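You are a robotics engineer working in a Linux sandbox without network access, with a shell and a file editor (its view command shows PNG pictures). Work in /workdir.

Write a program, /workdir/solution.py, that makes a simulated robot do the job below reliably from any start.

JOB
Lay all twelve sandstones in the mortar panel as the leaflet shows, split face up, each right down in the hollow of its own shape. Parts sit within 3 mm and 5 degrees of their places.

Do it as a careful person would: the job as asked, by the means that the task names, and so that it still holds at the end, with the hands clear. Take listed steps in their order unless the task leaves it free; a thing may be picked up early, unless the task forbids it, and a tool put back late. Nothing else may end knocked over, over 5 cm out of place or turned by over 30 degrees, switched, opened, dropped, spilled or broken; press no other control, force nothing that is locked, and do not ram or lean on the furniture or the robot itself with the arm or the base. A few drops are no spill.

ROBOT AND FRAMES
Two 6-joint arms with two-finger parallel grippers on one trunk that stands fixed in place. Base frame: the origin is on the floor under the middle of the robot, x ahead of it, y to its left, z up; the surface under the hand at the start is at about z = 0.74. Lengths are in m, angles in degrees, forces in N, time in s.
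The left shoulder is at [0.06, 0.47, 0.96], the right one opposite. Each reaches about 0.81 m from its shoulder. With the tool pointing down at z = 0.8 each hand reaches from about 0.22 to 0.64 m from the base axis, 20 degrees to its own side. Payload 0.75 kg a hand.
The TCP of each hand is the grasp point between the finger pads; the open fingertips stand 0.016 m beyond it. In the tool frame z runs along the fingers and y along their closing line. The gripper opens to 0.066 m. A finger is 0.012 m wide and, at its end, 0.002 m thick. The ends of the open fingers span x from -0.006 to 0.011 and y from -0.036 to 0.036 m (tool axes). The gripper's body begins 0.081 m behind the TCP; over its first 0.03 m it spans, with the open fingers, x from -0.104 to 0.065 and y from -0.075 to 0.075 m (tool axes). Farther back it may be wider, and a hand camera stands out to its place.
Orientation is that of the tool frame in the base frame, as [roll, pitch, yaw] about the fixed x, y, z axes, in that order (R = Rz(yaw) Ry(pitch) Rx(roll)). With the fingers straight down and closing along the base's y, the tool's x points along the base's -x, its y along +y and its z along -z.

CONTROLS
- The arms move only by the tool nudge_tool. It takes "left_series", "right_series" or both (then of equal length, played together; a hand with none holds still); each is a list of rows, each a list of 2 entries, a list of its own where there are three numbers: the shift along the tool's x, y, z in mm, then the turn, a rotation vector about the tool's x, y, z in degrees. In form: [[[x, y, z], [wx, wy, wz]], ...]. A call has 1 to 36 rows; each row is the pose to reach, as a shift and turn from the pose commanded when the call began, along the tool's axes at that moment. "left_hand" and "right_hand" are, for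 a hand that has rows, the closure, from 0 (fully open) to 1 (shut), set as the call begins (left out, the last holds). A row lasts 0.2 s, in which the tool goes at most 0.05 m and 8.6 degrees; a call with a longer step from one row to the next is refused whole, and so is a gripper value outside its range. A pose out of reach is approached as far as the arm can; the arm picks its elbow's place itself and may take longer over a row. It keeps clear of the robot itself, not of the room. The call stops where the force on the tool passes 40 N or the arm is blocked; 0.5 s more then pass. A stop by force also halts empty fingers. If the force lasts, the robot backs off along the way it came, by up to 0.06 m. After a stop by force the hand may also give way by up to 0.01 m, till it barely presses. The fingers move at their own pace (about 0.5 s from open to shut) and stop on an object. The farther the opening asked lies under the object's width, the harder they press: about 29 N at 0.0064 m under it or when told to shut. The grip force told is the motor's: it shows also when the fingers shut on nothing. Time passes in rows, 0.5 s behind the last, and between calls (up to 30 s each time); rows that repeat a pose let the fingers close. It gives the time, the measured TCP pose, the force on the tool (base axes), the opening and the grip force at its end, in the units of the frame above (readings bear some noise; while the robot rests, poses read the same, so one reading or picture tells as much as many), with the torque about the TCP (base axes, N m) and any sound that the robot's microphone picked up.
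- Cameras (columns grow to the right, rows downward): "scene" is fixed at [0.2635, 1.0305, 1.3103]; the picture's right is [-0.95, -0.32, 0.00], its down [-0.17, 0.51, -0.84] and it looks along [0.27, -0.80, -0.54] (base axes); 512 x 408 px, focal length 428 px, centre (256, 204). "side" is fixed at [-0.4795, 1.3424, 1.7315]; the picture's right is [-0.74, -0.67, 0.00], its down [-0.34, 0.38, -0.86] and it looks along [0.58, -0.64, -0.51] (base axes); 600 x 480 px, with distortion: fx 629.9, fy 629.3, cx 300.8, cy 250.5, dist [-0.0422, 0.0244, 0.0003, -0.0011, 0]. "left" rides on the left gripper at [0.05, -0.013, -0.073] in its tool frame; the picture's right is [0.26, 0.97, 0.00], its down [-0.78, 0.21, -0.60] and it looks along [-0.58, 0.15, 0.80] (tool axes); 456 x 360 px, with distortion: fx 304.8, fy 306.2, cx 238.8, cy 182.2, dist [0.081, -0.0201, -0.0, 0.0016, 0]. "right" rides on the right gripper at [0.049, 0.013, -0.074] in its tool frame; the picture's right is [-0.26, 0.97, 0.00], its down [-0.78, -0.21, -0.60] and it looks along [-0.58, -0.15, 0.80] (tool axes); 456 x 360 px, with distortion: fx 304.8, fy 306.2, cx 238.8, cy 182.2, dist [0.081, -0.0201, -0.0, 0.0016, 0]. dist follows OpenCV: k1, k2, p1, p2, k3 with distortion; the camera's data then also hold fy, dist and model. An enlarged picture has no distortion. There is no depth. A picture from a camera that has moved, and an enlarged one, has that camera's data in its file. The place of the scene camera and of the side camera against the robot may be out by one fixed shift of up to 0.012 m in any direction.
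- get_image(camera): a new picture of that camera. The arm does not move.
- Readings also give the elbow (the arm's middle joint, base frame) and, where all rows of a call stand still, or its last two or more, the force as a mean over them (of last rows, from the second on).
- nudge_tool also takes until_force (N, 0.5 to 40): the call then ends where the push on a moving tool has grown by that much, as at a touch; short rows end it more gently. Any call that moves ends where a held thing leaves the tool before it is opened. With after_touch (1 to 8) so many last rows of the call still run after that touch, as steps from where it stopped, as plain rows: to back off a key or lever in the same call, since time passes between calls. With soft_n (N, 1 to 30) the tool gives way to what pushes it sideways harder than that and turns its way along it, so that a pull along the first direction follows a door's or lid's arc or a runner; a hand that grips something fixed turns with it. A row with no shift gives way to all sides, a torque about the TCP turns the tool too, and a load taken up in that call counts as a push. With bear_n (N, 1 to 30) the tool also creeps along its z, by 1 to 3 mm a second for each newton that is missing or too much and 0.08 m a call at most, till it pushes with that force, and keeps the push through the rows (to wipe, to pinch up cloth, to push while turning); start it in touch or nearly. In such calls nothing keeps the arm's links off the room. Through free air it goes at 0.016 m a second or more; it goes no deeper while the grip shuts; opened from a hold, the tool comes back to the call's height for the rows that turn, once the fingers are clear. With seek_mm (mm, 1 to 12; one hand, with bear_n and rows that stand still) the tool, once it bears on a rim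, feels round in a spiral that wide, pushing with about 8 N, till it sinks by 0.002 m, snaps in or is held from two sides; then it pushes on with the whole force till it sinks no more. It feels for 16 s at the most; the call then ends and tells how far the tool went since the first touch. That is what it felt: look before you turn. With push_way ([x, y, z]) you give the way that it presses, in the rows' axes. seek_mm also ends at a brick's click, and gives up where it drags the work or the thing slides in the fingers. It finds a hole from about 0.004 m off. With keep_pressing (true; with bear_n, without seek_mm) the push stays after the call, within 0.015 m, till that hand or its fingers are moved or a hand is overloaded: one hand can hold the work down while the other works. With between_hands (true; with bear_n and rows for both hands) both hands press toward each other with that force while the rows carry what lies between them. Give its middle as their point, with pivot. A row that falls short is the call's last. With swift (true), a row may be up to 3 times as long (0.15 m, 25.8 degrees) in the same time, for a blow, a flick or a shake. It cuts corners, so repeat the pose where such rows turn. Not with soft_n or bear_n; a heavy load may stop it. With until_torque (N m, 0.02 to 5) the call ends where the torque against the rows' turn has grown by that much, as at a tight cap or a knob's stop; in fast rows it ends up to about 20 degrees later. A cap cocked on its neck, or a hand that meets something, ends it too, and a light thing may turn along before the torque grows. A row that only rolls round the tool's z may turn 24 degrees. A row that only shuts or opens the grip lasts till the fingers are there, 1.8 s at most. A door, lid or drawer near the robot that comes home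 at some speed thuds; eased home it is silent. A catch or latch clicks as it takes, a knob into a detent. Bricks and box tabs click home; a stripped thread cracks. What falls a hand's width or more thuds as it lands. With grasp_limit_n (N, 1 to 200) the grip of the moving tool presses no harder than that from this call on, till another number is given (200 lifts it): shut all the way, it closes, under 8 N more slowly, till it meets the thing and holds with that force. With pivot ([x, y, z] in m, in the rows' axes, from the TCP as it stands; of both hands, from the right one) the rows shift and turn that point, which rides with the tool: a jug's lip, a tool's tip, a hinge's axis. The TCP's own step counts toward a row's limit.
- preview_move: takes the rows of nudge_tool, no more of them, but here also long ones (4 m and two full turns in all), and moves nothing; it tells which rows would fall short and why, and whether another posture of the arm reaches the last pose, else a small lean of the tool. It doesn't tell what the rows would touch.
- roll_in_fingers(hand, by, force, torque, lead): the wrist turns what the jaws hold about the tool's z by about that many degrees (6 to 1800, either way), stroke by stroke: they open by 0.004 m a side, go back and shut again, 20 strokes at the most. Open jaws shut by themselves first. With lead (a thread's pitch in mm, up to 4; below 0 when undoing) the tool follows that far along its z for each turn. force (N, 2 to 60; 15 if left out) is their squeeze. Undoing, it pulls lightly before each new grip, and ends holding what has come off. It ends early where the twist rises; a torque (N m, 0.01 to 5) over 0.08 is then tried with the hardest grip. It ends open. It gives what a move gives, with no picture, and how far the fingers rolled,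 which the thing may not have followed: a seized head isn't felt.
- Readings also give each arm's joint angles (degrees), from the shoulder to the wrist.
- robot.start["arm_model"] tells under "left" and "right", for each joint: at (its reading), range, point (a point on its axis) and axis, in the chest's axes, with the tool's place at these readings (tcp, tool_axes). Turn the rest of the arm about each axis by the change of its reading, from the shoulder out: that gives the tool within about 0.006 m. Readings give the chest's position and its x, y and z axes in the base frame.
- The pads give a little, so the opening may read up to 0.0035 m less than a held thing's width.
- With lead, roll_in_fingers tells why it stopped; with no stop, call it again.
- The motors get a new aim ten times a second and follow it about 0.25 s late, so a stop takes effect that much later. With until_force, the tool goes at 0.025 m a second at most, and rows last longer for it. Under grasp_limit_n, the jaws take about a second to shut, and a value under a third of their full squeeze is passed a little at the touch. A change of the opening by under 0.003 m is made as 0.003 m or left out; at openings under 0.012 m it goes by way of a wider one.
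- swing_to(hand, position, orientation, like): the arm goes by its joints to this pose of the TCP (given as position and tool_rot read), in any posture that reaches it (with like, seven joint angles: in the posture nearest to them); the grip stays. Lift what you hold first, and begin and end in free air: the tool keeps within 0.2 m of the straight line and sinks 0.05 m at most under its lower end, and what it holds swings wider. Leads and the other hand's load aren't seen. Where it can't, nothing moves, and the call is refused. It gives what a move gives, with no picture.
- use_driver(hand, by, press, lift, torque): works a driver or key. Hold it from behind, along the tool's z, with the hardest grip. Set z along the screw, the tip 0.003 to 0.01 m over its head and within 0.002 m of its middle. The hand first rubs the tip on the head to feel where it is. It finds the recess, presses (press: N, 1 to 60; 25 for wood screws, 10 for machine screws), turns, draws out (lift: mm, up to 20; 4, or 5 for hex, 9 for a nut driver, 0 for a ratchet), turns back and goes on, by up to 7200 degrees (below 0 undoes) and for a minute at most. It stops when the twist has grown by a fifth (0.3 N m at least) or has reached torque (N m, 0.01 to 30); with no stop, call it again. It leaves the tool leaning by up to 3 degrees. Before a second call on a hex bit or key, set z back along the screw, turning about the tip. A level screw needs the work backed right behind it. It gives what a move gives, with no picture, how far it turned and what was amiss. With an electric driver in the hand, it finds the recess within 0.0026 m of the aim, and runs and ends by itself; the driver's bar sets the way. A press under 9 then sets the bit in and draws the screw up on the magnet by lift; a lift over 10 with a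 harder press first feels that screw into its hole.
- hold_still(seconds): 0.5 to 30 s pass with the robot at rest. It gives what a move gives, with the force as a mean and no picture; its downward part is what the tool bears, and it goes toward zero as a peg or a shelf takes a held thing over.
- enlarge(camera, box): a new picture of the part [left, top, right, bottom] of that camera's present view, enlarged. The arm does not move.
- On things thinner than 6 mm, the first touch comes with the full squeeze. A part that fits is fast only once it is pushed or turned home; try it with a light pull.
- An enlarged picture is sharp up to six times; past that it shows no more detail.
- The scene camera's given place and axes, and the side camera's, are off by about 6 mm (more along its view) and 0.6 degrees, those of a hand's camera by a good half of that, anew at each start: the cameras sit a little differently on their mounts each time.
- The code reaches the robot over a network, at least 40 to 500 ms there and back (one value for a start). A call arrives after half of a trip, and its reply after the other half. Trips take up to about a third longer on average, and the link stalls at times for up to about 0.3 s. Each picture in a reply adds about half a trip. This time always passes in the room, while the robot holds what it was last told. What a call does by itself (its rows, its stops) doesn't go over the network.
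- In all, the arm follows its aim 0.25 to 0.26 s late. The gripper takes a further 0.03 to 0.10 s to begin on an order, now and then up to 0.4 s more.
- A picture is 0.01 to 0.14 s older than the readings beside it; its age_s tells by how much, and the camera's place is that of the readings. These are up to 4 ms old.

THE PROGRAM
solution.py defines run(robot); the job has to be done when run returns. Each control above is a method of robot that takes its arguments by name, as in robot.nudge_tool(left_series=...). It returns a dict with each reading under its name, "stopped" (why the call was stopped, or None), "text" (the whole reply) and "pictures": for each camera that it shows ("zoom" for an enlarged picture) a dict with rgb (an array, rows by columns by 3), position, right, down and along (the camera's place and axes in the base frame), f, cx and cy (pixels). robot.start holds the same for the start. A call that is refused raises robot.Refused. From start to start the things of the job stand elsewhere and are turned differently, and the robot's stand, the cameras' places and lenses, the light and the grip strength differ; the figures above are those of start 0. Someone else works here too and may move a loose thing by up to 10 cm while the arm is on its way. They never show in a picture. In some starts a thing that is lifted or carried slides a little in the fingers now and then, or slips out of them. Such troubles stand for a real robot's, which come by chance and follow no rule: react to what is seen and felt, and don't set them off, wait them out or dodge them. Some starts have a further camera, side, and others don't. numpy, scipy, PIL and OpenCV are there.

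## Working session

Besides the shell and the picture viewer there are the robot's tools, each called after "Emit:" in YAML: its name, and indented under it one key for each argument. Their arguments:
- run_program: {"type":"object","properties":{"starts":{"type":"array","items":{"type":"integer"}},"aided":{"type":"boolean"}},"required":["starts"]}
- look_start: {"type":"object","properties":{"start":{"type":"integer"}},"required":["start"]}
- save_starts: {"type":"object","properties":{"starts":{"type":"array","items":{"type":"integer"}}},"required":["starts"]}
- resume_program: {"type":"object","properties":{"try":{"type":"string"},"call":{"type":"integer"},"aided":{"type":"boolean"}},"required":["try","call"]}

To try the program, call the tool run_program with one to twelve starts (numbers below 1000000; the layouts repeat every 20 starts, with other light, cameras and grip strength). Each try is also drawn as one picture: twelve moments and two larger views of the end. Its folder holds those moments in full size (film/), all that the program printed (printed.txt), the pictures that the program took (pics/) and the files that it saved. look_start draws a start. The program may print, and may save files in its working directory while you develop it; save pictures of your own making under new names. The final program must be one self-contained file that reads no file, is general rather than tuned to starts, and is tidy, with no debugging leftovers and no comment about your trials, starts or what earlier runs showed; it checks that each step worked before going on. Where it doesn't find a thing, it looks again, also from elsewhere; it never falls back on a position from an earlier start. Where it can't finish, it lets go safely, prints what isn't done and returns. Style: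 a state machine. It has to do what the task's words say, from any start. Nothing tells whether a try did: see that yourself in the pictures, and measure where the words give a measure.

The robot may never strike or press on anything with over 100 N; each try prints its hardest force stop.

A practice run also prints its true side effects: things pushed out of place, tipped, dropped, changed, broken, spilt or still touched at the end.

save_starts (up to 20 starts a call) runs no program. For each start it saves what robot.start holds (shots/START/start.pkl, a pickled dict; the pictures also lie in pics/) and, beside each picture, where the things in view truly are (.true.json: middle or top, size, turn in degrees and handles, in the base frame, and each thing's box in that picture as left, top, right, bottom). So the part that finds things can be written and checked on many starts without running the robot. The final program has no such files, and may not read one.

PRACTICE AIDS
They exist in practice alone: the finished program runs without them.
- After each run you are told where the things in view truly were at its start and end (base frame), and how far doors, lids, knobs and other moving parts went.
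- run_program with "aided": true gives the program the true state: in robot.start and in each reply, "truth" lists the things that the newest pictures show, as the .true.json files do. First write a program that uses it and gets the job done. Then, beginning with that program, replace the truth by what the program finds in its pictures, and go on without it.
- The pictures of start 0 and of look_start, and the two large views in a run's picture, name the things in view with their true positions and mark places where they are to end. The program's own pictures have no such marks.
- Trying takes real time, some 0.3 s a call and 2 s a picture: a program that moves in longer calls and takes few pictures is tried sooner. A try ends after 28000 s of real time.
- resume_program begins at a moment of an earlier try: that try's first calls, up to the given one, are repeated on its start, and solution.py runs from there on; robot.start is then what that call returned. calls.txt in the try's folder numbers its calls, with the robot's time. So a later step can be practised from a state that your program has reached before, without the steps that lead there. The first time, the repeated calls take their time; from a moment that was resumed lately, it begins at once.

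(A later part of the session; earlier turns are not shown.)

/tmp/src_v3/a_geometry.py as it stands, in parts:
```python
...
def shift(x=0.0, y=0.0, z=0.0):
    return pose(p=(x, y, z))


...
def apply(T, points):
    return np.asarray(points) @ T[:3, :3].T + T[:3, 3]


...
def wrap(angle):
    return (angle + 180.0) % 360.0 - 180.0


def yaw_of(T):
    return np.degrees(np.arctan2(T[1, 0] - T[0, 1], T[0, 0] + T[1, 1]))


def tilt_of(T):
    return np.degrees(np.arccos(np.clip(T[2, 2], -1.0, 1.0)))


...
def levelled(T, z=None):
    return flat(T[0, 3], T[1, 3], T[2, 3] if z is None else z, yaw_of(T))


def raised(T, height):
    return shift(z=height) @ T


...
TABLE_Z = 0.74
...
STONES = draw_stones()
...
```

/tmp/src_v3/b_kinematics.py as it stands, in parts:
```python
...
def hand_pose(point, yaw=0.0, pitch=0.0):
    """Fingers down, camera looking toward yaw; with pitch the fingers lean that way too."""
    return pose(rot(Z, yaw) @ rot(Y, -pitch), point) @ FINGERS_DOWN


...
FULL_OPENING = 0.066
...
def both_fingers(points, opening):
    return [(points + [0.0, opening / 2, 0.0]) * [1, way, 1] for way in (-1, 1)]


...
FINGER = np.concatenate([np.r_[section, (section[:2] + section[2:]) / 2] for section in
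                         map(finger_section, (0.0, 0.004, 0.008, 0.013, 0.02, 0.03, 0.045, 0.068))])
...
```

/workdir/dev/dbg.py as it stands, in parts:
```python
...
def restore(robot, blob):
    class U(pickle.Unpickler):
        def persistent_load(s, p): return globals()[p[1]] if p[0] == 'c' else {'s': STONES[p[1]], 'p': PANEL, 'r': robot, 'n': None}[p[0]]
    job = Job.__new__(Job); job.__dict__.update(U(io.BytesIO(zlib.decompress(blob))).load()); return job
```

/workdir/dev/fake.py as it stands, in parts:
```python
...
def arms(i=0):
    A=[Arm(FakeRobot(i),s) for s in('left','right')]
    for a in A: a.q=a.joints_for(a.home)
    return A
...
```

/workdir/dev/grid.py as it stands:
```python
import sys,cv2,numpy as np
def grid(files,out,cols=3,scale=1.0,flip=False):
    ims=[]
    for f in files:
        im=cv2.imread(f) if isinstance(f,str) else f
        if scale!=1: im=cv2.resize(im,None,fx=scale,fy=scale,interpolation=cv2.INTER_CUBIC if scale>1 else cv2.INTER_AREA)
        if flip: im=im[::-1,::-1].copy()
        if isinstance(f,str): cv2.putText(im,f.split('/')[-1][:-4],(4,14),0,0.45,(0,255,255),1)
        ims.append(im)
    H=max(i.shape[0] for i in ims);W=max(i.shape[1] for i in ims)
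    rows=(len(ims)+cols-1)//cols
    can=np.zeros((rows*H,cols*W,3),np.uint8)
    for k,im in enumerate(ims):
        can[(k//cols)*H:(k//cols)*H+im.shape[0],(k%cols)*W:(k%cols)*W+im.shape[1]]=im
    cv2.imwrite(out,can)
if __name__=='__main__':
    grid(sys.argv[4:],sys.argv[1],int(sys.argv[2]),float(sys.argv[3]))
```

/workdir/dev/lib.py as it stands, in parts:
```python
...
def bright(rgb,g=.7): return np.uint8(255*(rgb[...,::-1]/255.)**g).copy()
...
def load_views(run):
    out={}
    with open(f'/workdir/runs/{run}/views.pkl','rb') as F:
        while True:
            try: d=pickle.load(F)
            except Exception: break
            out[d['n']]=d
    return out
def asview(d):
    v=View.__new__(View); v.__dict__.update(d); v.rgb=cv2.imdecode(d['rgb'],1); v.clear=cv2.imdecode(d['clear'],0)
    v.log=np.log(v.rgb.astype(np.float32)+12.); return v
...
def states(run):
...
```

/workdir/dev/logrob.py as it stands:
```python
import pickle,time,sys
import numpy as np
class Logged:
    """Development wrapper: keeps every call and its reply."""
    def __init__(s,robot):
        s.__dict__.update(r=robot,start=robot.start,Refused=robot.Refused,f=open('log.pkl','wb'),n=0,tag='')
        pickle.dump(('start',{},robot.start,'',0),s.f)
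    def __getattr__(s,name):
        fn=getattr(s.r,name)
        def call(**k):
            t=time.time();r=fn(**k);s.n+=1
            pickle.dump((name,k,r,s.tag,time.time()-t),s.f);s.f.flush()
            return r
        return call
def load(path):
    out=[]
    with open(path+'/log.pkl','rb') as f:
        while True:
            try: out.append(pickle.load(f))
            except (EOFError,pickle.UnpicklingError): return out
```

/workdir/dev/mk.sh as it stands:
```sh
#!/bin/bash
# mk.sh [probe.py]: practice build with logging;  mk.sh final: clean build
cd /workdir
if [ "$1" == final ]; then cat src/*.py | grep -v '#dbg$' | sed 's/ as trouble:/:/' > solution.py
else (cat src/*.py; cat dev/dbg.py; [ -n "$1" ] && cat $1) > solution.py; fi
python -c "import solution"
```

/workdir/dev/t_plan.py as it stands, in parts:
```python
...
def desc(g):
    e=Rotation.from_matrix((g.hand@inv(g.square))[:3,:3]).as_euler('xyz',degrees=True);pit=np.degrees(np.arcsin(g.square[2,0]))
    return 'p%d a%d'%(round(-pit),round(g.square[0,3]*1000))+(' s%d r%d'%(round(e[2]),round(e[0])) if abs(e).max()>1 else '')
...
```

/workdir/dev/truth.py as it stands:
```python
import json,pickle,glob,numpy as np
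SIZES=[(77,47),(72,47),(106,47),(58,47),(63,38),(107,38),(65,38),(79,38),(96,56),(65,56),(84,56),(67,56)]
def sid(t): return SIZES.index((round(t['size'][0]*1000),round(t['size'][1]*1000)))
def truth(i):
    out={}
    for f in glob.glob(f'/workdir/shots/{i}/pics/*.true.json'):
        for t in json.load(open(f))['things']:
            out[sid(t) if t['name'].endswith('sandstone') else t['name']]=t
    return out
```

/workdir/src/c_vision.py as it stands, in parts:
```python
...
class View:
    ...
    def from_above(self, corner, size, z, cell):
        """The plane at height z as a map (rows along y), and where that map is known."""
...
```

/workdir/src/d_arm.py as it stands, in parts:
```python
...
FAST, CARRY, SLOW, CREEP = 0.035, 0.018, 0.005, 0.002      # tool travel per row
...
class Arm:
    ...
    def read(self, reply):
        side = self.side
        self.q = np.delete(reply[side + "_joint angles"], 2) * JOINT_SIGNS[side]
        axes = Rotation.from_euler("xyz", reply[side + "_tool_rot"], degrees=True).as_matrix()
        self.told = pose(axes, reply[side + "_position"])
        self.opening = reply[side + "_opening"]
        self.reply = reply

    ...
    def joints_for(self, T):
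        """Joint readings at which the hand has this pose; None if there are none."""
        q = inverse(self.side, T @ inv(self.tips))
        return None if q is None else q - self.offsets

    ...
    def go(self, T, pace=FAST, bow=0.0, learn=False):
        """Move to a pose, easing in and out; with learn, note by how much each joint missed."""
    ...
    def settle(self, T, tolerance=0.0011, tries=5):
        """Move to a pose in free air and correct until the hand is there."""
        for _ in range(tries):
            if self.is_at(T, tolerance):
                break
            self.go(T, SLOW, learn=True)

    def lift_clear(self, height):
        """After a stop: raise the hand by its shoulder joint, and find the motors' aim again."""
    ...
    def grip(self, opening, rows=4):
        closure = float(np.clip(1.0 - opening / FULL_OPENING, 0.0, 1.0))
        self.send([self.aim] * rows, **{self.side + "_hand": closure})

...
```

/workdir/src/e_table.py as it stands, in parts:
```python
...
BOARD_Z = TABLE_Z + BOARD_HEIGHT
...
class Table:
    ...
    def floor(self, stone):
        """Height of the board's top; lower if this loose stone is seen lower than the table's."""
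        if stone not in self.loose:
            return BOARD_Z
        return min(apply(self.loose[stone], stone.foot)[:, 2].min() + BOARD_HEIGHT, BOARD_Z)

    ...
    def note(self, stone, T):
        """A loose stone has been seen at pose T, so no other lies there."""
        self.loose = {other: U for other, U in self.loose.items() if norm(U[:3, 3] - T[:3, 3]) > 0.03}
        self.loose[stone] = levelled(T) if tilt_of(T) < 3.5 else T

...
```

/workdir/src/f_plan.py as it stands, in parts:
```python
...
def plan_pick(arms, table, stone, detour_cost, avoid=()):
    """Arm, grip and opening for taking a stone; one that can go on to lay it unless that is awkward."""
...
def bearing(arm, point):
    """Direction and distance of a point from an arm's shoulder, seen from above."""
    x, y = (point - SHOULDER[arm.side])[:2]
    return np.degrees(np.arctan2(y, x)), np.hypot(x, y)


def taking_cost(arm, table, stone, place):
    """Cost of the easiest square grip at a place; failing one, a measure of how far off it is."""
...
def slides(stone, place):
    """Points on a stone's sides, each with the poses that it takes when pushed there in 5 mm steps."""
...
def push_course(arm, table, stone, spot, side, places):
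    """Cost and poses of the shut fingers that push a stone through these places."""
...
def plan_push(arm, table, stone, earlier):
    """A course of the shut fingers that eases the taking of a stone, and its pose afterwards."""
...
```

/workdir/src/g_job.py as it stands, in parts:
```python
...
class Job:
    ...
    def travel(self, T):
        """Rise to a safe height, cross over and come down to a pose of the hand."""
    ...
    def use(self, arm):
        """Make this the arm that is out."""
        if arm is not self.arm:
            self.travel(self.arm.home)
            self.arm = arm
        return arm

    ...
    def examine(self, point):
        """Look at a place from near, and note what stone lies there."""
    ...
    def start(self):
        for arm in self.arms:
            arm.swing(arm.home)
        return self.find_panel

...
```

View /workdir/view/sh.jpg

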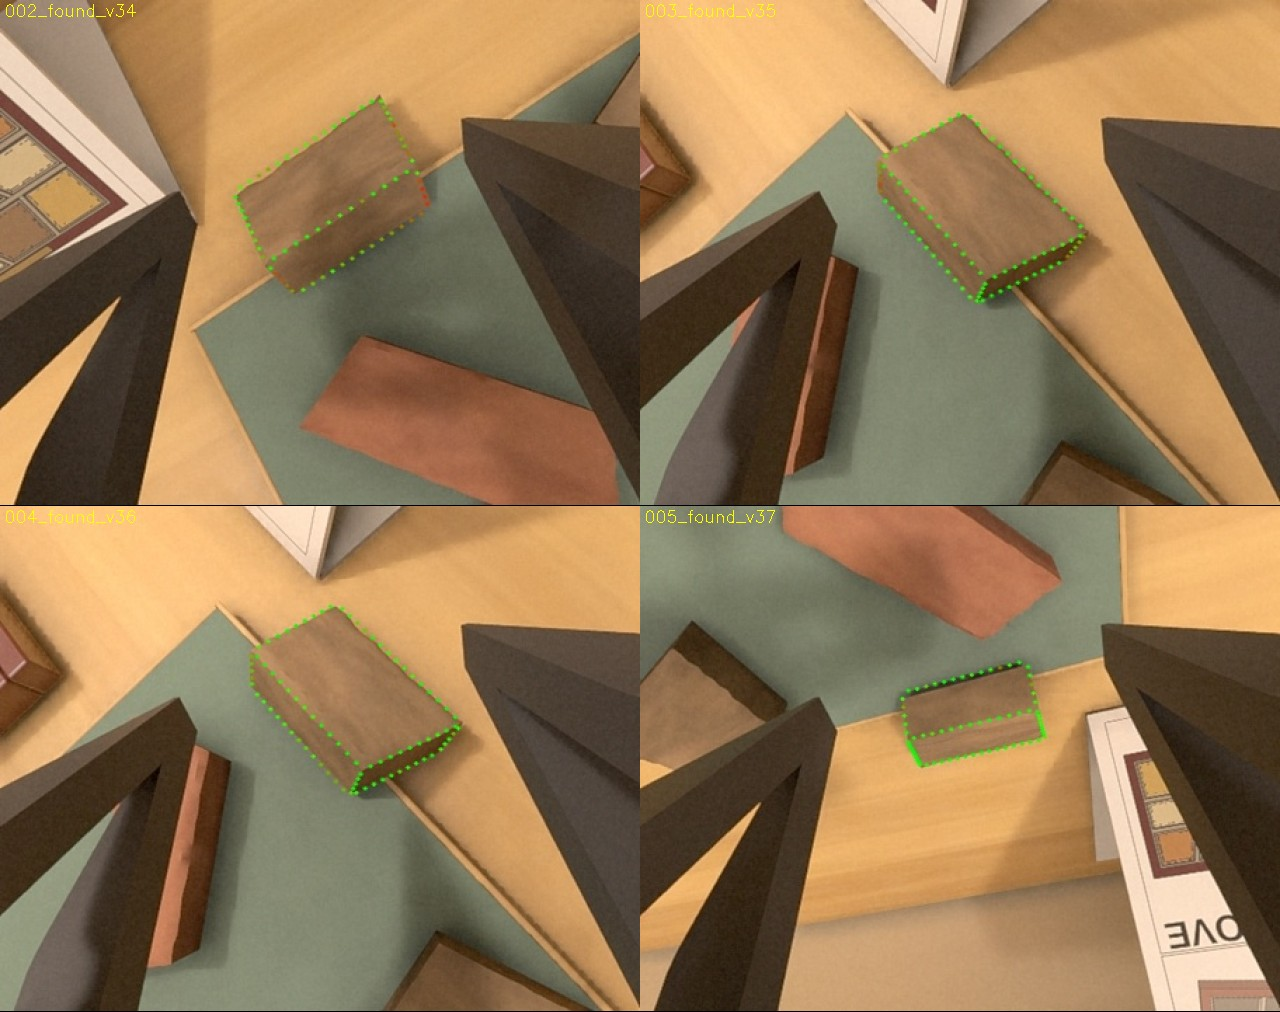

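```bash
cd /workdir/dev; cat t_push.py; cat lib.py; cat dbg.py; cat resume.py; python - <<'E'
import pickle
s=pickle.load(open('/workdir/shots/0/start.pkl','rb'))
print(s['arm_model']['right'])
E
```

```text
from t_plan import *
import lib
def why(i,k,T=None):
    tb,tr=layout(i); tb.bare=np.ones((250,120)); st=STONES[k]
    if T is not None: tb.loose[st]=T
    for j in range(k): del tb.loose[STONES[j]]
    P=tb.loose[st]; arm=min(A,key=lambda a:norm(SHOULDER[a.side]-P[:3,3]))
    print(i,k,P[:3,3],'now',taking_cost(arm,tb,st,P))
    for spot,side,places in slides(st,P):
        o=[]
        for c in (4,7,10,13):
            cost,course=push_course(arm,tb,st,spot,side,places[:c]); o.append('%.1f/%.1f'%(cost,taking_cost(arm,tb,st,places[c-1])))
        w=apply(P,spot); print('  r %.0f'%(1000*bearing(arm,w)[1]),'n %.0f'%wrap(np.degrees(np.arctan2(*(P[:2,:3]@side)[::-1]))-bearing(arm,w)[0]),'turn %.0f'%wrap(yaw_of(places[-1])-yaw_of(P)),o)
if __name__=='__main__':
    why(14,0); why(5,0); why(6,0,flat(.716,-.097,.74,-178))
def seq(i,k,T=None):
    tb,tr=layout(i); tb.bare=np.zeros((250,120)); st=STONES[k]
    if T is not None: tb.loose[st]=T
    for j in range(k): del tb.loose[STONES[j]]
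    for att in range(3):
        t=time.time(); pp=plan_pick(A,tb,st,DETOUR_COST); P=tb.loose[st]; arm=min(A,key=lambda a:norm(SHOULDER[a.side]-P[:3,3]))
        print(i,k,P[:3,3]*1000,round(yaw_of(P)),pp and (desc(pp[1]),round(float(pp[1].cost),1)),'%.1fs'%(time.time()-t),end=' ')
        if pp and pp[1].cost<=PUSH_COST: print(); break
        t=time.time(); p=plan_push(arm,tb,st,[])
        print(p and (p[0][0][:3,3]*1000,p[0][-1][:3,3]*1000,round(tilt_of(p[0][0]@FINGERS_DOWN))),'%.1fs'%(time.time()-t))
        if not p: break
        tb.loose[st]=p[1]
import glob
for _f in sorted(glob.glob("/workdir/src/*.py"))+["/workdir/dev/dbg.py"]: exec(compile(open(_f).read(),_f,"exec"))
import sys; sys.path.insert(0,'/workdir/dev')
from logrob import load
from truth import truth,sid
from grid import grid
np.set_printoptions(suppress=True,linewidth=200,precision=2)
def told_tool(r,side): return pose(Rotation.from_euler('xyz',r[side+'_tool_rot'],degrees=True).as_matrix(),r[side+'_position'])
def drawfit(im,view,body,T,col=(0,255,0)):
    for u in view.project(apply(T,body.edges.points)):
        if abs(u).max()<1e4: cv2.circle(im,(int(u[0]*16),int(u[1]*16)),10,col,-1,cv2.LINE_AA,4)
    return im
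def drawsupport(im,fit,k=0):
    o=0
    for i,s in enumerate(fit.searches):
        if i==k:
            for u,w in zip(s.view.project(apply(fit.pose_in(s.view),s.points)),fit.supports[o:o+s.count]):
                cv2.circle(im,(int(u[0]*16),int(u[1]*16)),16,(0,int(255*min(1,w*1.3)),int(255*(1-w))),-1,cv2.LINE_AA,4)
        o+=s.count
    return im
import pickle
def keeps(d): return pickle.load(open(f'/workdir/runs/{d}/keep.pkl','rb'))
def mkview(d):
    v=View.__new__(View);v.rgb=d['rgb'];v.log=np.log(v.rgb.astype(np.float32)+12);v.f=d['f'];v.centre=d['centre'];v.camera=d['camera'];v.told=d['told'];v.clear=np.ones(v.rgb.shape[:2],np.uint8);v.d=d;return v
def bright(rgb,g=.7): return np.uint8(255*(rgb[...,::-1]/255.)**g).copy()
def mm(T): t=pose_twist(T);return np.r_[np.degrees(t[:3]),t[3:]*1000]
def label(im,t): cv2.putText(im,str(t),(4,14),0,0.5,(0,255,255),1);return im
import re
class _A: pass
def load_views(run):
    out={}
    with open(f'/workdir/runs/{run}/views.pkl','rb') as F:
        while True:
            try: d=pickle.load(F)
            except Exception: break
            out[d['n']]=d
    return out
def asview(d):
    v=View.__new__(View); v.__dict__.update(d); v.rgb=cv2.imdecode(d['rgb'],1); v.clear=cv2.imdecode(d['clear'],0)
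    v.log=np.log(v.rgb.astype(np.float32)+12.); return v
def nums(s): return np.array([float(x) for x in re.findall(r'-?\d+\.?\d*(?:e-?\d+)?',s)])
def from_mm(v): return twist_pose(np.r_[np.radians(v[:3]),np.array(v[3:])/1000])
def states(run):
    out=[]
    for l in open(f'/workdir/runs/{run}/notes.txt'):
        if l.startswith('--'):
            p=l.split(); out.append(dict(name=p[1],k=int(p[2]) if p[2].isdigit() else None,views=[],lines=[],t=int(p[-1][2:])))
        elif l.startswith('     v'): out[-1]['views'].append(int(l.split()[0][1:]))
        else: out[-1]['lines'].append(l.strip())
    return out
# development logging, appended to the program for practice runs
import os, pickle
np.set_printoptions(suppress=True, linewidth=200, precision=1)
_LOG = None; _N = [0, 0]
def note(*a):
    if _LOG: print(*a, file=_LOG, flush=True)
def mm(T): t = pose_twist(T); return np.r_[np.degrees(t[:3]), t[3:] * 1000]
def desc(g):
    e = Rotation.from_matrix((g.hand @ inv(g.square))[:3, :3]).as_euler('xyz', degrees=True); pit = np.degrees(np.arcsin(g.square[2, 0]))
    return 'p%d a%d h%d' % (round(-pit), round(g.square[0, 3] * 1000), round(g.square[2, 3] * 1000)) + (' s%d r%d' % (round(e[2]), round(e[0])) if abs(e).max() > 1 else '')
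def shot(tag, fit):
    if not _LOG: return
    o = 0
    for s in getattr(fit, 'searches', []):
        im = np.uint8(255 * (s.view.rgb[..., ::-1] / 255.) ** .7).copy()
        for u, w in zip(s.view.project(apply(fit.pose_in(s.view), s.points)), getattr(fit, 'supports', np.zeros(9999))[o:o + s.count]):
            if abs(u).max() < 1e4: cv2.circle(im, (int(u[0] * 16), int(u[1] * 16)), 14, (0, int(255 * min(1, w * 1.3)), int(255 * (1 - w))), -1, cv2.LINE_AA, 4)
        o += s.count; cv2.imwrite('dbg/%03d_%s_v%d.jpg' % (_N[1], tag, s.view.n), im); _N[1] += 1
def shot_map(table):
    if _LOG: cv2.imwrite('dbg/%03d_bare.jpg' % _N[1], np.uint8(np.clip(table.bare * 2500 + 60 * (table.bare > 0), 0, 255))); _N[1] += 1
class _Counted:
    def __init__(s, r): s.__dict__.update(r=r, start=r.start, Refused=r.Refused, n=0)
    def __getattr__(s, name):
        def call(**k):
            s.n += 1; r = getattr(s.r, name)(**k)
            if r.get('stopped'): note('!! stopped', r['stopped'][:200])
            snd = [(a, b) for a, b in r.items() if 'sound' in a or 'heard' in a]
            if snd: note('!! sound', snd)
            return r
        return call
def start_logging(robot):
    global _LOG
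    _LOG = open('notes.txt', 'w'); os.makedirs('dbg', exist_ok=True); rb = _Counted(robot); F = open('views.pkl', 'wb'); look = Arm.look
    def logged(self):
        v = look(self); v.n = _N[0]; _N[0] += 1; d = dict(v.__dict__); d['side'] = d.pop('arm').side; del d['log']
        d['rgb'] = cv2.imencode('.png', d['rgb'])[1]; d['clear'] = cv2.imencode('.png', d['clear'])[1]; d['call'] = rb.n
        pickle.dump(d, F); F.flush(); note('     v%d call %d' % (v.n, rb.n)); return v
    Arm.look = logged
    return rb
import io, base64, zlib
class _P(pickle.Pickler):
    def persistent_id(s, o):
        if isinstance(o, Stone): return ('s', STONES.index(o))
        if o is PANEL: return ('p', 0)
        if isinstance(o, type) and globals().get(o.__name__) is o: return ('c', o.__name__)
        if isinstance(o, _Counted): return ('r', 0)
        if isinstance(o, EdgeSearch) or (isinstance(o, dict) and 'pictures' in o and 'text' in o): return ('n', 0)
def snapshot(job, state):
    if not _LOG: return
    b = io.BytesIO(); _P(b).dump({k: v for k, v in job.__dict__.items() if not callable(v) or k == 'robot'})
    with open('snaps.pkl', 'ab') as F: pickle.dump((job.robot.n, state.__name__, job.arm.reply['t'], zlib.compress(b.getvalue())), F)
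def restore(robot, blob):
    class U(pickle.Unpickler):
        def persistent_load(s, p): return globals()[p[1]] if p[0] == 'c' else {'s': STONES[p[1]], 'p': PANEL, 'r': robot, 'n': None}[p[0]]
    job = Job.__new__(Job); job.__dict__.update(U(io.BytesIO(zlib.decompress(blob))).load()); return job
import sys,pickle,base64,subprocess
# resume.py RUN T [state] [extra.py]: build solution.py that goes on from the snapshot at robot time T
run,t=sys.argv[1],float(sys.argv[2]); S=[]
with open(f'/workdir/runs/{run}/snaps.pkl','rb') as F:
    while True:
        try: S.append(pickle.load(F))
        except EOFError: break
name=sys.argv[3] if len(sys.argv)>3 and sys.argv[3]!='-' else None
n,st,tt,blob=min((s for s in S if name in(None,s[1])),key=lambda s:abs(s[2]-t))
extra=open(sys.argv[4]).read() if len(sys.argv)>4 else 'def tweak(job): pass\n'
open('/tmp/probe.py','w').write(extra+f"""
def run(robot):
    rb = start_logging(robot); rb.n = {n}; job = restore(rb, base64.b64decode({base64.b64encode(blob)!r}))
    for a in job.arms: a.reply = dict(t={tt})
    job.start = job.{st}; tweak(job); job.run()
""")
subprocess.run(['/workdir/dev/mk.sh','/tmp/probe.py']); print('call',n,st,tt)
{'at': [51.23, 13.08, 0.0, 85.03, -0.01, 83.07, 50.91], 'range': [[-175.0, 175.0], [-104.0, 70.0], [0.0, 0.0], [2.0, 178.0], [-175.0, 175.0], [-105.0, 126.0], [-175.0, 175.0]], 'point': [[0.06, -0.47, -0.0481], [0.06, -0.47, 0.0], [0.06, -0.47, 0.0], [0.1388, -0.3719, 0.2787], [0.2628, -0.2175, 0.2505], [0.3248, -0.1403, 0.2364], [0.3235, -0.142, 0.1317]], 'axis': [[0.0, 0.0, 1.0], [-0.7797, 0.6262, 0.0], [0.0, 0.0, 0.0], [-0.7797, 0.6262, 0.0], [0.6199, 0.7719, -0.141], [-0.7797, 0.6262, -0.0001], [-0.0128, -0.0161, -0.9998]], 'slides': [False, False, False, False, False, False, False], 'tcp': [0.3223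, -0.1435, 0.0367], 'tool_axes': [[-0.9999, -0.0047, 0.0121], [-0.0049, 0.9999, -0.016], [-0.012, -0.0161, -0.9998]]}
```

```bash
cd /workdir/dev; cat >> lib.py <<'E'
def snap(run,t,name=None):
    S=[]
    with open(f'/workdir/runs/{run}/snaps.pkl','rb') as F:
        while True:
            try: S.append(pickle.load(F))
            except EOFError: break
    n,st,tt,blob=min((s for s in S if name in(None,s[1])),key=lambda s:abs(s[2]-t))
    return restore(None,blob)
E
cat t_plan.py | head -30; cat > t_34.py <<'E'
from lib import *
job=snap('017_start34',324,'pick'); tb=job.table; st=STONES[0]; arm=job.arms[1]; P=tb.loose[st]
print(P[:3,3],tb.floor(st),arm.offsets,arm.tips[:3,3])
for drop in ([],[5],[10],[5,10],[4,5,10]):
    t=copy.copy(tb); t.loose={s:T for s,T in tb.loose.items() if STONES.index(s) not in drop}
    pp=plan_pick(job.arms,t,st,3.); ps=plan_push(arm,t,st,[])
    print(drop,pp and desc(pp[1]),ps and (ps[1][:3,3],yaw_of(ps[1])))
    if drop in([],[4,5,10]):
      print(taking_cost(arm,t,st,P))
      for spot,side,places in slides(st,P):
        o=[]
        for c in (4,7,10,13):
            cost,course=push_course(arm,t,st,spot,side,places[:c]); o.append('%.1f/%.1f'%(cost,taking_cost(arm,t,st,levelled(places[c-1],BOARD_Z))))
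        w=apply(P,spot); print('  r %.0f z %.0f'%(1000*bearing(arm,w)[1],w[2]*1000),'n %.0f'%wrap(np.degrees(np.arctan2(*(P[:2,:3]@side)[::-1]))-bearing(arm,w)[0]),'turn %.0f'%wrap(yaw_of(places[-1])-yaw_of(P)),o)
E
python t_34.py
```

```text
from fake import *
import time
TR=pickle.load(open('/workdir/view/tr.pkl','rb'))
A=arms()
for a in A: a.offsets[:]=0
def layout(i):
    tr=truth(i);tb=Table();tp=tr['mortar panel'];tb.panel=flat(*tp['centre'][:2],RIB_Z,tp['yaw'])
    for k,st in enumerate(STONES):
        t=tr[k];T=flat(*t['centre'][:2],t['centre'][2]-.0125,t['yaw'])
        if t['tilt']>0 and i in TR and k in TR[i]: T=pose(TR[i][k][:3,:3],t['centre'])@shift(z=-.0125)
        elif t['tilt']==0: T[2,3]=t['foot_top_z'][0]
        tb.loose[st]=T
    return tb,tr
def desc(g):
    e=Rotation.from_matrix((g.hand@inv(g.square))[:3,:3]).as_euler('xyz',degrees=True);pit=np.degrees(np.arcsin(g.square[2,0]))
    return 'p%d a%d'%(round(-pit),round(g.square[0,3]*1000))+(' s%d r%d'%(round(e[2]),round(e[0])) if abs(e).max()>1 else '')
if __name__=='__main__':
  for i in map(int,sys.argv[1:]):
    tb,tr=layout(i);t=time.time();o=[];L=[]
    for k,st in enumerate(STONES):
        L.append(lay_cost(A,tb,st));p=plan_pick(A,tb,st,DETOUR_COST)
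        if p is None: o.append('%d:NONE(t%d)'%(k,tr[k]['tilt']))
        else:
            a,g,op=p;d=g in grips(st,True)
            if g.cost>3 or op<.066: o.append('%d:%s%s[%s%s]'%(k,a.side[0],'D' if d else 'f',desc(g),'' if op==.066 else ' o%d'%(op*1000)))
            else: o.append('%d:%s%s'%(k,a.side[0],'D' if d else 'f'))
        del tb.loose[st];tb.laid.append(st)
    print(i,'%.0fs'%(time.time()-t),'lay',np.round(L,1).tolist(),'\n     ',' '.join(o),flush=True)
[ 0.67 -0.15  0.75] 0.7490417425813355 [ 0.31  0.38 -0.55 -0.07 -1.16  1.78] [0.   0.   0.01]
[] None None
18.53149975792471
  r 693 z 782 n 152 turn -66 ['1.4/17.3', '2.0/5.3', '3.8/3.2', 'inf/2.9']
  r 683 z 782 n 154 turn -13 ['1.1/19.7', '1.3/20.8', '1.8/21.9', 'inf/22.9']
  r 674 z 781 n 156 turn 63 ['1.3/21.6', '1.2/23.1', '1.7/22.3', 'inf/21.4']
  r 678 z 776 n -124 turn -25 ['1.5/18.8', '1.0/19.2', '1.7/19.7', '1.7/20.4']
  r 687 z 771 n -124 turn 34 ['1.7/20.5', '1.8/22.2', '3.2/23.8', 'inf/24.2']
  r 696 z 766 n -123 turn 64 ['3.2/21.1', 'inf/22.2', 'inf/20.4', 'inf/18.3']
  r 709 z 761 n -22 turn -66 ['inf/15.8', 'inf/2.6', 'inf/2.1', 'inf/1.6']
  r 720 z 762 n -24 turn -13 ['inf/16.6', 'inf/16.1', 'inf/5.4', 'inf/15.2']
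  r 731 z 763 n -26 turn 66 ['inf/19.7', 'inf/19.3', 'inf/17.2', 'inf/3.7']
  r 727 z 768 n 62 turn -48 ['inf/16.4', 'inf/4.0', 'inf/1.6', 'inf/1.0']
  r 718 z 773 n 62 turn 3 ['inf/18.0', 'inf/17.5', 'inf/17.7', 'inf/18.0']
  r 709 z 778 n 61 turn 51 ['3.1/19.7', '3.1/20.7', '3.1/19.1', '3.1/17.8']
[5] None None
[10] None None
[5, 10] None None
[4, 5, 10] None None
18.53149975792471
  r 693 z 782 n 152 turn -66 ['1.4/17.3', '2.0/4.9', '3.8/3.2', 'inf/2.9']
  r 683 z 782 n 154 turn -13 ['1.1/19.7', '1.3/20.8', '1.8/21.9', '4.2/22.9']
  r 674 z 781 n 156 turn 63 ['1.3/21.6', '1.2/23.1', '1.7/22.3', '2.7/21.4']
  r 678 z 776 n -124 turn -25 ['1.5/18.8', '1.0/19.2', '1.7/19.7', '1.7/20.4']
  r 687 z 771 n -124 turn 34 ['1.7/20.5', '1.8/22.2', '2.1/23.8', '3.9/24.2']
  r 696 z 766 n -123 turn 64 ['2.6/21.1', '3.0/22.2', 'inf/20.4', 'inf/18.3']
  r 709 z 761 n -22 turn -66 ['inf/15.8', 'inf/2.6', 'inf/1.6', 'inf/1.6']
  r 720 z 762 n -24 turn -13 ['inf/16.6', 'inf/16.1', 'inf/4.5', 'inf/1.8']
  r 731 z 763 n -26 turn 66 ['inf/19.7', 'inf/19.3', 'inf/17.2', 'inf/3.7']
  r 727 z 768 n 62 turn -48 ['inf/16.4', 'inf/4.0', 'inf/1.6', 'inf/1.0']
  r 718 z 773 n 62 turn 3 ['3.3/18.0', '3.9/17.5', '3.9/17.7', '3.9/18.0']
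  r 709 z 778 n 61 turn 51 ['2.2/19.7', '2.2/20.7', '2.2/19.1', '2.2/17.8']
```

```bash
cd /workdir/dev; python - <<'E'
from lib import *
import json
for i in range(20):
    tr=truth(i); l=[v for k,v in tr.items() if isinstance(k,str) and 'leaflet' in k]; p=tr['mortar panel']; b=tr.get('second stone board')
    print(i,np.round(p['centre'][:2],3),p['yaw'],'|',l and (l[0]['centre'],l[0]['yaw'],l[0].get('size')),'|',b and (b['centre'][:2],b['yaw']),'|',tr[0]['centre'],tr[0]['yaw'],tr[0]['tilt'])
E
ls /workdir/runs/017_start34/dbg/000*
```

```text
0 [0.48 0.19] -30.0 | [] | ([0.518, -0.145], -90.0) | [0.636, -0.114, 0.765] 166.0 0
1 [0.5  0.19] -94.0 | [] | None | [0.641, -0.139, 0.765] 98.0 0
2 [0.5  0.18] -90.0 | [] | ([0.53, -0.155], -90.0) | [0.605, -0.086, 0.765] 60.0 0
3 [0.49 0.14] 17.0 | [] | ([0.517, -0.167], -93.0) | [0.652, -0.101, 0.765] -24.0 0
4 [0.5  0.12] 173.0 | [] | ([0.53, -0.155], -90.0) | [0.669, -0.126, 0.765] 2.0 0
5 [0.48 0.22] 174.0 | [] | ([0.542, -0.14], -87.0) | [0.63, -0.073, 0.765] -83.0 0
6 [0.5  0.13] -90.0 | [] | ([0.53, -0.205], -90.0) | [0.681, -0.155, 0.763] -177.0 16
7 [0.5  0.14] -87.0 | [] | ([0.53, -0.205], -90.0) | [0.676, -0.144, 0.765] -129.0 17
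8 [0.5  0.06] -178.0 | [] | ([0.53, -0.205], -90.0) | [0.657, -0.15, 0.765] 6.0 0
9 [0.5  0.18] -90.0 | [] | ([0.523, -0.158], -84.0) | [0.627, -0.078, 0.765] 40.0 0
10 [0.49 0.19] -5.0 | [] | ([0.53, -0.155], -90.0) | [0.611, -0.089, 0.765] -29.0 0
11 [0.47 0.21] -5.0 | [] | ([0.52, -0.153], -87.0) | [0.628, -0.075, 0.765] 28.0 0
12 [0.46 0.14] -159.0 | [] | ([0.538, -0.209], -88.0) | [0.644, -0.112, 0.765] -8.0 0
13 [0.47 0.22] -20.0 | [] | ([0.53, -0.146], -87.0) | [0.618, -0.078, 0.765] -83.0 0
14 [0.5  0.13] -90.0 | [] | ([0.523, -0.198], -89.0) | [0.675, -0.156, 0.762] -89.0 26
15 [0.5  0.14] -93.0 | [] | ([0.532, -0.192], -92.0) | [0.626, -0.133, 0.765] -88.0 0
16 [0.5  0.18] -92.0 | [] | ([0.53, -0.155], -90.0) | [0.622, -0.092, 0.765] -86.0 0
17 [0.5  0.18] -90.0 | [] | ([0.53, -0.155], -90.0) | [0.649, -0.134, 0.765] -125.0 0
18 [0.46 0.28] -30.0 | ([0.795, 0.29, 0.873], -92.0, [0.42, 0.193, 0.265]) | ([0.53, -0.055], -90.0) | [0.598, 0.046, 0.765] -107.0 0
19 [0.49 0.13] 10.0 | [] | ([0.53, -0.205], -90.0) | [0.618, -0.112, 0.765] -80.0 0
/workdir/runs/017_start34/dbg/000_bare.jpg
```

```bash
cd /workdir/dev; python - <<'E'
from lib import *
ims=[]
for r in ['017_start34','017_start26','017_start23','017_start20']:
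    V=load_views(r); S=[s for s in states(r) if s['name']=='survey'][0]
    vs=[asview(V[n]) for n in S['views']]
    acc=[];kn=[]
    for v in vs:
        im,k=v.from_above(np.array([0.2,-0.45]),np.array([0.7,1.25]),TABLE_Z,0.002); acc.append(np.where(k[...,None],im,np.nan))
    m=np.nan_to_num(np.nanmedian(np.array(acc),0),nan=2.5); im=np.uint8(np.clip(np.exp(m)-12,0,255))
    ims.append(bright(im))
cv2.imwrite('/workdir/view/top.jpg',np.hstack(ims))
E
```

```text
<stdin>:9: RuntimeWarning: All-NaN slice encountered
```

View /workdir/view/top.jpg

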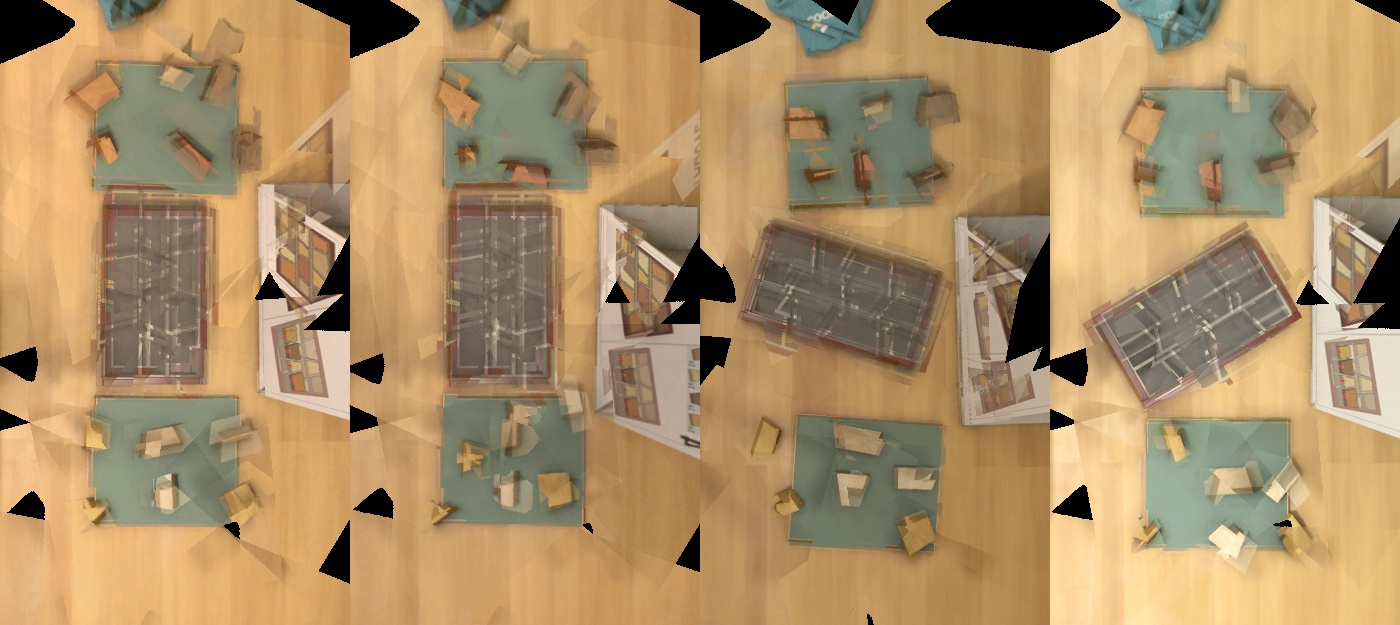

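```bash
cd /workdir/dev; cat > /tmp/drag.py <<'E'
def tweak(job):
    def drag(k, spot, move, pitch, press):
        stone=STONES[k]; table=job.table; arm=job.use(job.arms[1]); job.stone=stone
        job.examine(table.loose[stone][:3,3]); P=table.loose[stone]
        pt=apply(P,[*spot,stone.height]); heading=bearing(arm,pt)[0]
        T=hand_pose(pt,heading,pitch); low=apply(T,np.concatenate(both_fingers(FINGER,0.0))); low=low[low[:,2].argmin()]
        T=shift(*(pt-low)*[1,1,1])@T
        note('   DRAG',k,'pt',pt*1000,'r',bearing(arm,pt)[1]*1000,'q',arm.joints_for(T),'move',move,'pitch',pitch,'press',press)
        job.travel(raised(T,0.035)); arm.grip(0.0); arm.settle(raised(T,0.015),0.002)
        arm.go(raised(T,-press),SLOW)
        note('   down',(arm.hand-T)[:3,3]*1000,arm.reply['right_contact_force'])
        for s in (0.5,1.0):
            U=shift(*np.array(move)*s,0)@T
            arm.go(raised(U,-press),SLOW)
            note('   at',(arm.hand-U)[:3,3]*1000,arm.reply['right_contact_force'],arm.q)
        arm.go(raised(arm.hand,0.03),SLOW); arm.grip(FULL_OPENING)
        job.examine(P[:3,3]+[*np.array(move)*0.6,0])
        if stone in table.loose: note('   RESULT',(table.loose[stone]-P)[:3,3]*1000,wrap(yaw_of(table.loose[stone])-yaw_of(P)),tilt_of(table.loose[stone]))
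    def test():
        drag(4,(0,0),(-0.04,0),0,0.008)
        drag(4,(0.015,0),(0,0.04),35,0.008)
        drag(10,(0,0),(-0.04,0),45,0.012)
        drag(0,(0.025,-0.012),(0,-0.04),44,0.010)
        drag(0,(0.025,-0.012),(0.03,-0.02),44,0.010)
        drag(0,(0.025,-0.012),(0,-0.04),48,0.010)
        return None
    job.start=test
E
python resume.py 017_start34 324 pick /tmp/drag.py
```

```text
call 107 pick 324.3
```

Emit:
resume_program:
  try: "017_start34"
  call: 107

```text
start 34: the program ran to its end; ended at 1826 s after 517 calls; force stops 0; side effects: none; picture: runs/018_start34/film.png
truly, at the start (base frame, m): mortar panel middle [0.5, 0.13, 0.753], turned -90.0 degrees; orange sandstone middle [0.382, -0.266, 0.764], turned 145.0 degrees; cream sandstone middle [0.53, 0.527, 0.764], turned 87.0 degrees; brown sandstone middle [0.626, -0.287, 0.765], turned 114.0 degrees; yellow sandstone middle [0.681, 0.552, 0.762], turned -117.0 degrees; beige sandstone middle [0.536, -0.303, 0.764], turned 19.0 degrees; red sandstone middle [0.574, -0.149, 0.765], turned 42.0 degrees; yellow sandstone middle [0.397, 0.564, 0.764], turned -118.0 degrees; cream sandstone middle [0.657, 0.413, 0.764], turned -16.0 degrees; brown sandstone middle [0.675, -0.156, 0.762], turned -89.0 degrees; yellow sandstone middle [0.389, 0.413, 0.764], turned -87.0 degrees; beige sandstone middle [0.516, 0.425, 0.764], turned -11.0 degrees; orange sandstone middle [0.403, -0.164, 0.765], turned -115.0 degrees; second stone board middle [0.523, -0.198, 0.746], turned -89.0 degrees; teal t-shirt middle [0.445, -0.498, 0.762], its own corners (two of the hem, then the upper outer ends) [[0.468, -0.549, 0.743], [0.439, -0.494, 0.742], [0.507, -0.466, 0.741],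 [0.33, -0.542, 0.741]], the middle of its top edge [0.41, -0.453, 0.742], 22% lying open
truly, at the end (base frame, m): mortar panel middle [0.467, 0.144, 0.753], turned -89.0 degrees; orange sandstone middle [0.409, 0.252, 0.765], turned -89.0 degrees; cream sandstone middle [0.412, 0.172, 0.765], turned -89.0 degrees; brown sandstone middle [0.414, 0.098, 0.766], turned -89.0 degrees; yellow sandstone middle [0.415, 0.021, 0.765], turned -89.0 degrees; beige sandstone middle [0.469, 0.268, 0.765], turned -89.0 degrees; red sandstone middle [0.47, 0.184, 0.766], turned -89.0 degrees; yellow sandstone middle [0.471, 0.097, 0.765], turned -89.0 degrees; cream sandstone middle [0.474, 0.027, 0.765], turned -89.0 degrees; brown sandstone middle [0.675, -0.156, 0.762], turned -89.0 degrees; yellow sandstone middle [0.525, 0.186, 0.765], turned -89.0 degrees; beige sandstone middle [0.527, 0.101, 0.765], turned -89.0 degrees; orange sandstone middle [0.528, 0.019, 0.766], turned -89.0 degrees; teal t-shirt middle [0.445, -0.498, 0.762], its own corners (two of the hem, then the upper outer ends) [[0.468, -0.549, 0.743], [0.439, -0.494, 0.742], [0.507, -0.466, 0.741], [0.33, -0.542, 0.741]], the middle of its top edge [0.41, -0.453, 0.742], 22% lying open; first stone board middle [0.53, 0.465, 0.746], turned -90.0 degrees; second stone board middle [0.523, -0.198, 0.746], turned -89.0 degrees
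Not laid: brown stone (row 1, place 1)
```

```bash
cd /workdir; head -40 runs/018_start34/notes.txt | cut -c1-260
```

```text
-- test 0 right t=324
     v0 call 109
     v1 call 111
   found 4 0.87 [ 540.1 -299.3  751.3] yaw 20 tilt 2
   DRAG 4 pt [ 540.1 -299.3  776.9] r 509.89610711112755 q [19.1 44.1 74.4  0.1 62.8 -2. ] move (-0.04, 0) pitch 0 press 0.008
   down [ 0.4 -0.5  2.5] [-5.2, -1.4, 18.2]
   at [ 9.1 -1.   2.9] [6.9, 0.2, 3.9] [19.4 40.6 80.7 -0.1 58.  -1.2]
   at [ 8.6 -0.4  3. ] [8.5, 1.0, 4.8] [20.3 37.5 86.7  0.  55.2 -0.3]
     v2 call 123
     v3 call 125
   found 4 0.86 [ 523.1 -298.1  751.5] yaw 20 tilt 0
   RESULT [-17.    1.2   0.2] 0.1199381477312329 0.0
     v4 call 127
     v5 call 130
   found 4 0.89 [ 522.2 -298.3  752.7] yaw 19 tilt 0
   DRAG 4 pt [ 536.3 -293.3  778.3] r 508.4048286753805 q [ 19.8  29.8 111.2   1.9   5.3  -3.8] move (0, 0.04) pitch 35 press 0.008
   goal [ 19.8  27.7 111.2   1.3   7.5  -3.2] [ 540. -292.  796.]
!! trouble Interrupted('out of reach')
-- recover 4 right t=398
-- choose 4 right t=405
-- inspect 0 right t=405
     v6 call 138
     v7 call 140
   found 0 0.71 [ 672.3 -148.8  748.2] yaw -88 tilt 27
-- pick 0 right t=423
-- inspect 0 right t=423
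     v8 call 142
     v9 call 144
   found 0 0.78 [ 673.4 -148.8  747.3] yaw -88 tilt 24
-- pick 0 right t=448
-- inspect 0 right t=448
     v10 call 146
     v11 call 148
   found 0 0.79 [ 671.6 -149.   748.7] yaw -88 tilt 25
-- pick 0 right t=475
-- inspect 0 right t=475
     v12 call 150
     v13 call 152
   found 0 0.82 [ 672.7 -149.4  745.8] yaw -88 tilt 24
-- pick 0 right t=503
```

```bash
cd /workdir/dev; python - <<'E'
s=open('/tmp/drag.py').read()
a=s.index("    def test():")
s=s[:a]+'''    def test():
        for args in [(4,(0,0),(-0.05,0),0,0.016),(4,(0,0),(0,0.05),0,0.012),(4,(0,0),(0,-0.05),15,0.012),(10,(0,0),(-0.04,0),35,0.012),(10,(0,0),(0.02,-0.04),30,0.018),
                     (0,(0.025,-0.012),(0,-0.04),44,0.012),(0,(0.025,-0.012),(0.03,-0.02),44,0.012),(0,(0.025,-0.012),(0,-0.04),44,0.012)]:
            try: drag(*args)
            except Exception as e:
                note('   EXC',repr(e)); job.arm.lift_clear(0.87); job.arm.grip(FULL_OPENING)
        return None
    job.start=test
'''
open('/tmp/drag.py','w').write(s)
E
python resume.py 017_start34 324 pick /tmp/drag.py
```

```text
call 107 pick 324.3
```

Emit:
resume_program:
  try: "017_start34"
  call: 107

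```text
start 34: the program ran to its end; ended at 744 s after 146 calls; force stops 0; side effects: none; picture: runs/019_start34/film.png
truly, at the start (base frame, m): mortar panel middle [0.5, 0.13, 0.753], turned -90.0 degrees; orange sandstone middle [0.382, -0.266, 0.764], turned 145.0 degrees; cream sandstone middle [0.53, 0.527, 0.764], turned 87.0 degrees; brown sandstone middle [0.626, -0.287, 0.765], turned 114.0 degrees; yellow sandstone middle [0.681, 0.552, 0.762], turned -117.0 degrees; beige sandstone middle [0.536, -0.303, 0.764], turned 19.0 degrees; red sandstone middle [0.574, -0.149, 0.765], turned 42.0 degrees; yellow sandstone middle [0.397, 0.564, 0.764], turned -118.0 degrees; cream sandstone middle [0.657, 0.413, 0.764], turned -16.0 degrees; brown sandstone middle [0.675, -0.156, 0.762], turned -89.0 degrees; yellow sandstone middle [0.389, 0.413, 0.764], turned -87.0 degrees; beige sandstone middle [0.516, 0.425, 0.764], turned -11.0 degrees; orange sandstone middle [0.403, -0.164, 0.765], turned -115.0 degrees; second stone board middle [0.523, -0.198, 0.746], turned -89.0 degrees; teal t-shirt middle [0.445, -0.498, 0.762], its own corners (two of the hem, then the upper outer ends) [[0.468, -0.549, 0.743], [0.439, -0.494, 0.742], [0.507, -0.466, 0.741], [0.33, -0.542, 0.741]], the middle of its top edge [0.41, -0.453, 0.742], 22% lying open
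truly, at the end (base frame, m): mortar panel middle [0.467, 0.144, 0.753], turned -89.0 degrees; orange sandstone middle [0.383, -0.266, 0.764], turned 145.0 degrees; cream sandstone middle [0.53, 0.527, 0.764], turned 87.0 degrees; brown sandstone middle [0.645, -0.296, 0.765], turned 111.0 degrees; yellow sandstone middle [0.681, 0.552, 0.762], turned -117.0 degrees; beige sandstone middle [0.524, -0.272, 0.764], turned 21.0 degrees; red sandstone middle [0.574, -0.149, 0.765], turned 42.0 degrees; yellow sandstone middle [0.397, 0.564, 0.764], turned -118.0 degrees; cream sandstone middle [0.657, 0.413, 0.764], turned -16.0 degrees; brown sandstone middle [0.675, -0.156, 0.761], turned -89.0 degrees; yellow sandstone middle [0.389, 0.413, 0.764], turned -87.0 degrees; beige sandstone middle [0.516, 0.425, 0.764], turned -11.0 degrees; orange sandstone middle [0.403, -0.164, 0.765], turned -115.0 degrees; second stone board middle [0.523, -0.198, 0.746], turned -89.0 degrees; teal t-shirt middle [0.445, -0.498, 0.762], its own corners (two of the hem, then the upper outer ends) [[0.468, -0.549, 0.743], [0.439, -0.494, 0.742], [0.507, -0.466, 0.741], [0.33, -0.542, 0.741]], the middle of its top edge [0.41, -0.453, 0.742], 22% lying open; first stone board middle [0.53, 0.465, 0.746], turned -90.0 degrees
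Not laid: brown stone (row 1, place 1), yellow stone (row 1, place 2), beige stone (row 1, place 3), orange stone (row 1, place 4), beige stone (row 2, place 1), red stone (row 2, place 2), yellow stone (row 2, place 3), cream stone (row 2, place 4), orange stone (row 3, place 1), cream stone (row 3, place 2), brown stone (row 3, place 3), yellow stone (row 3, place 4)
```

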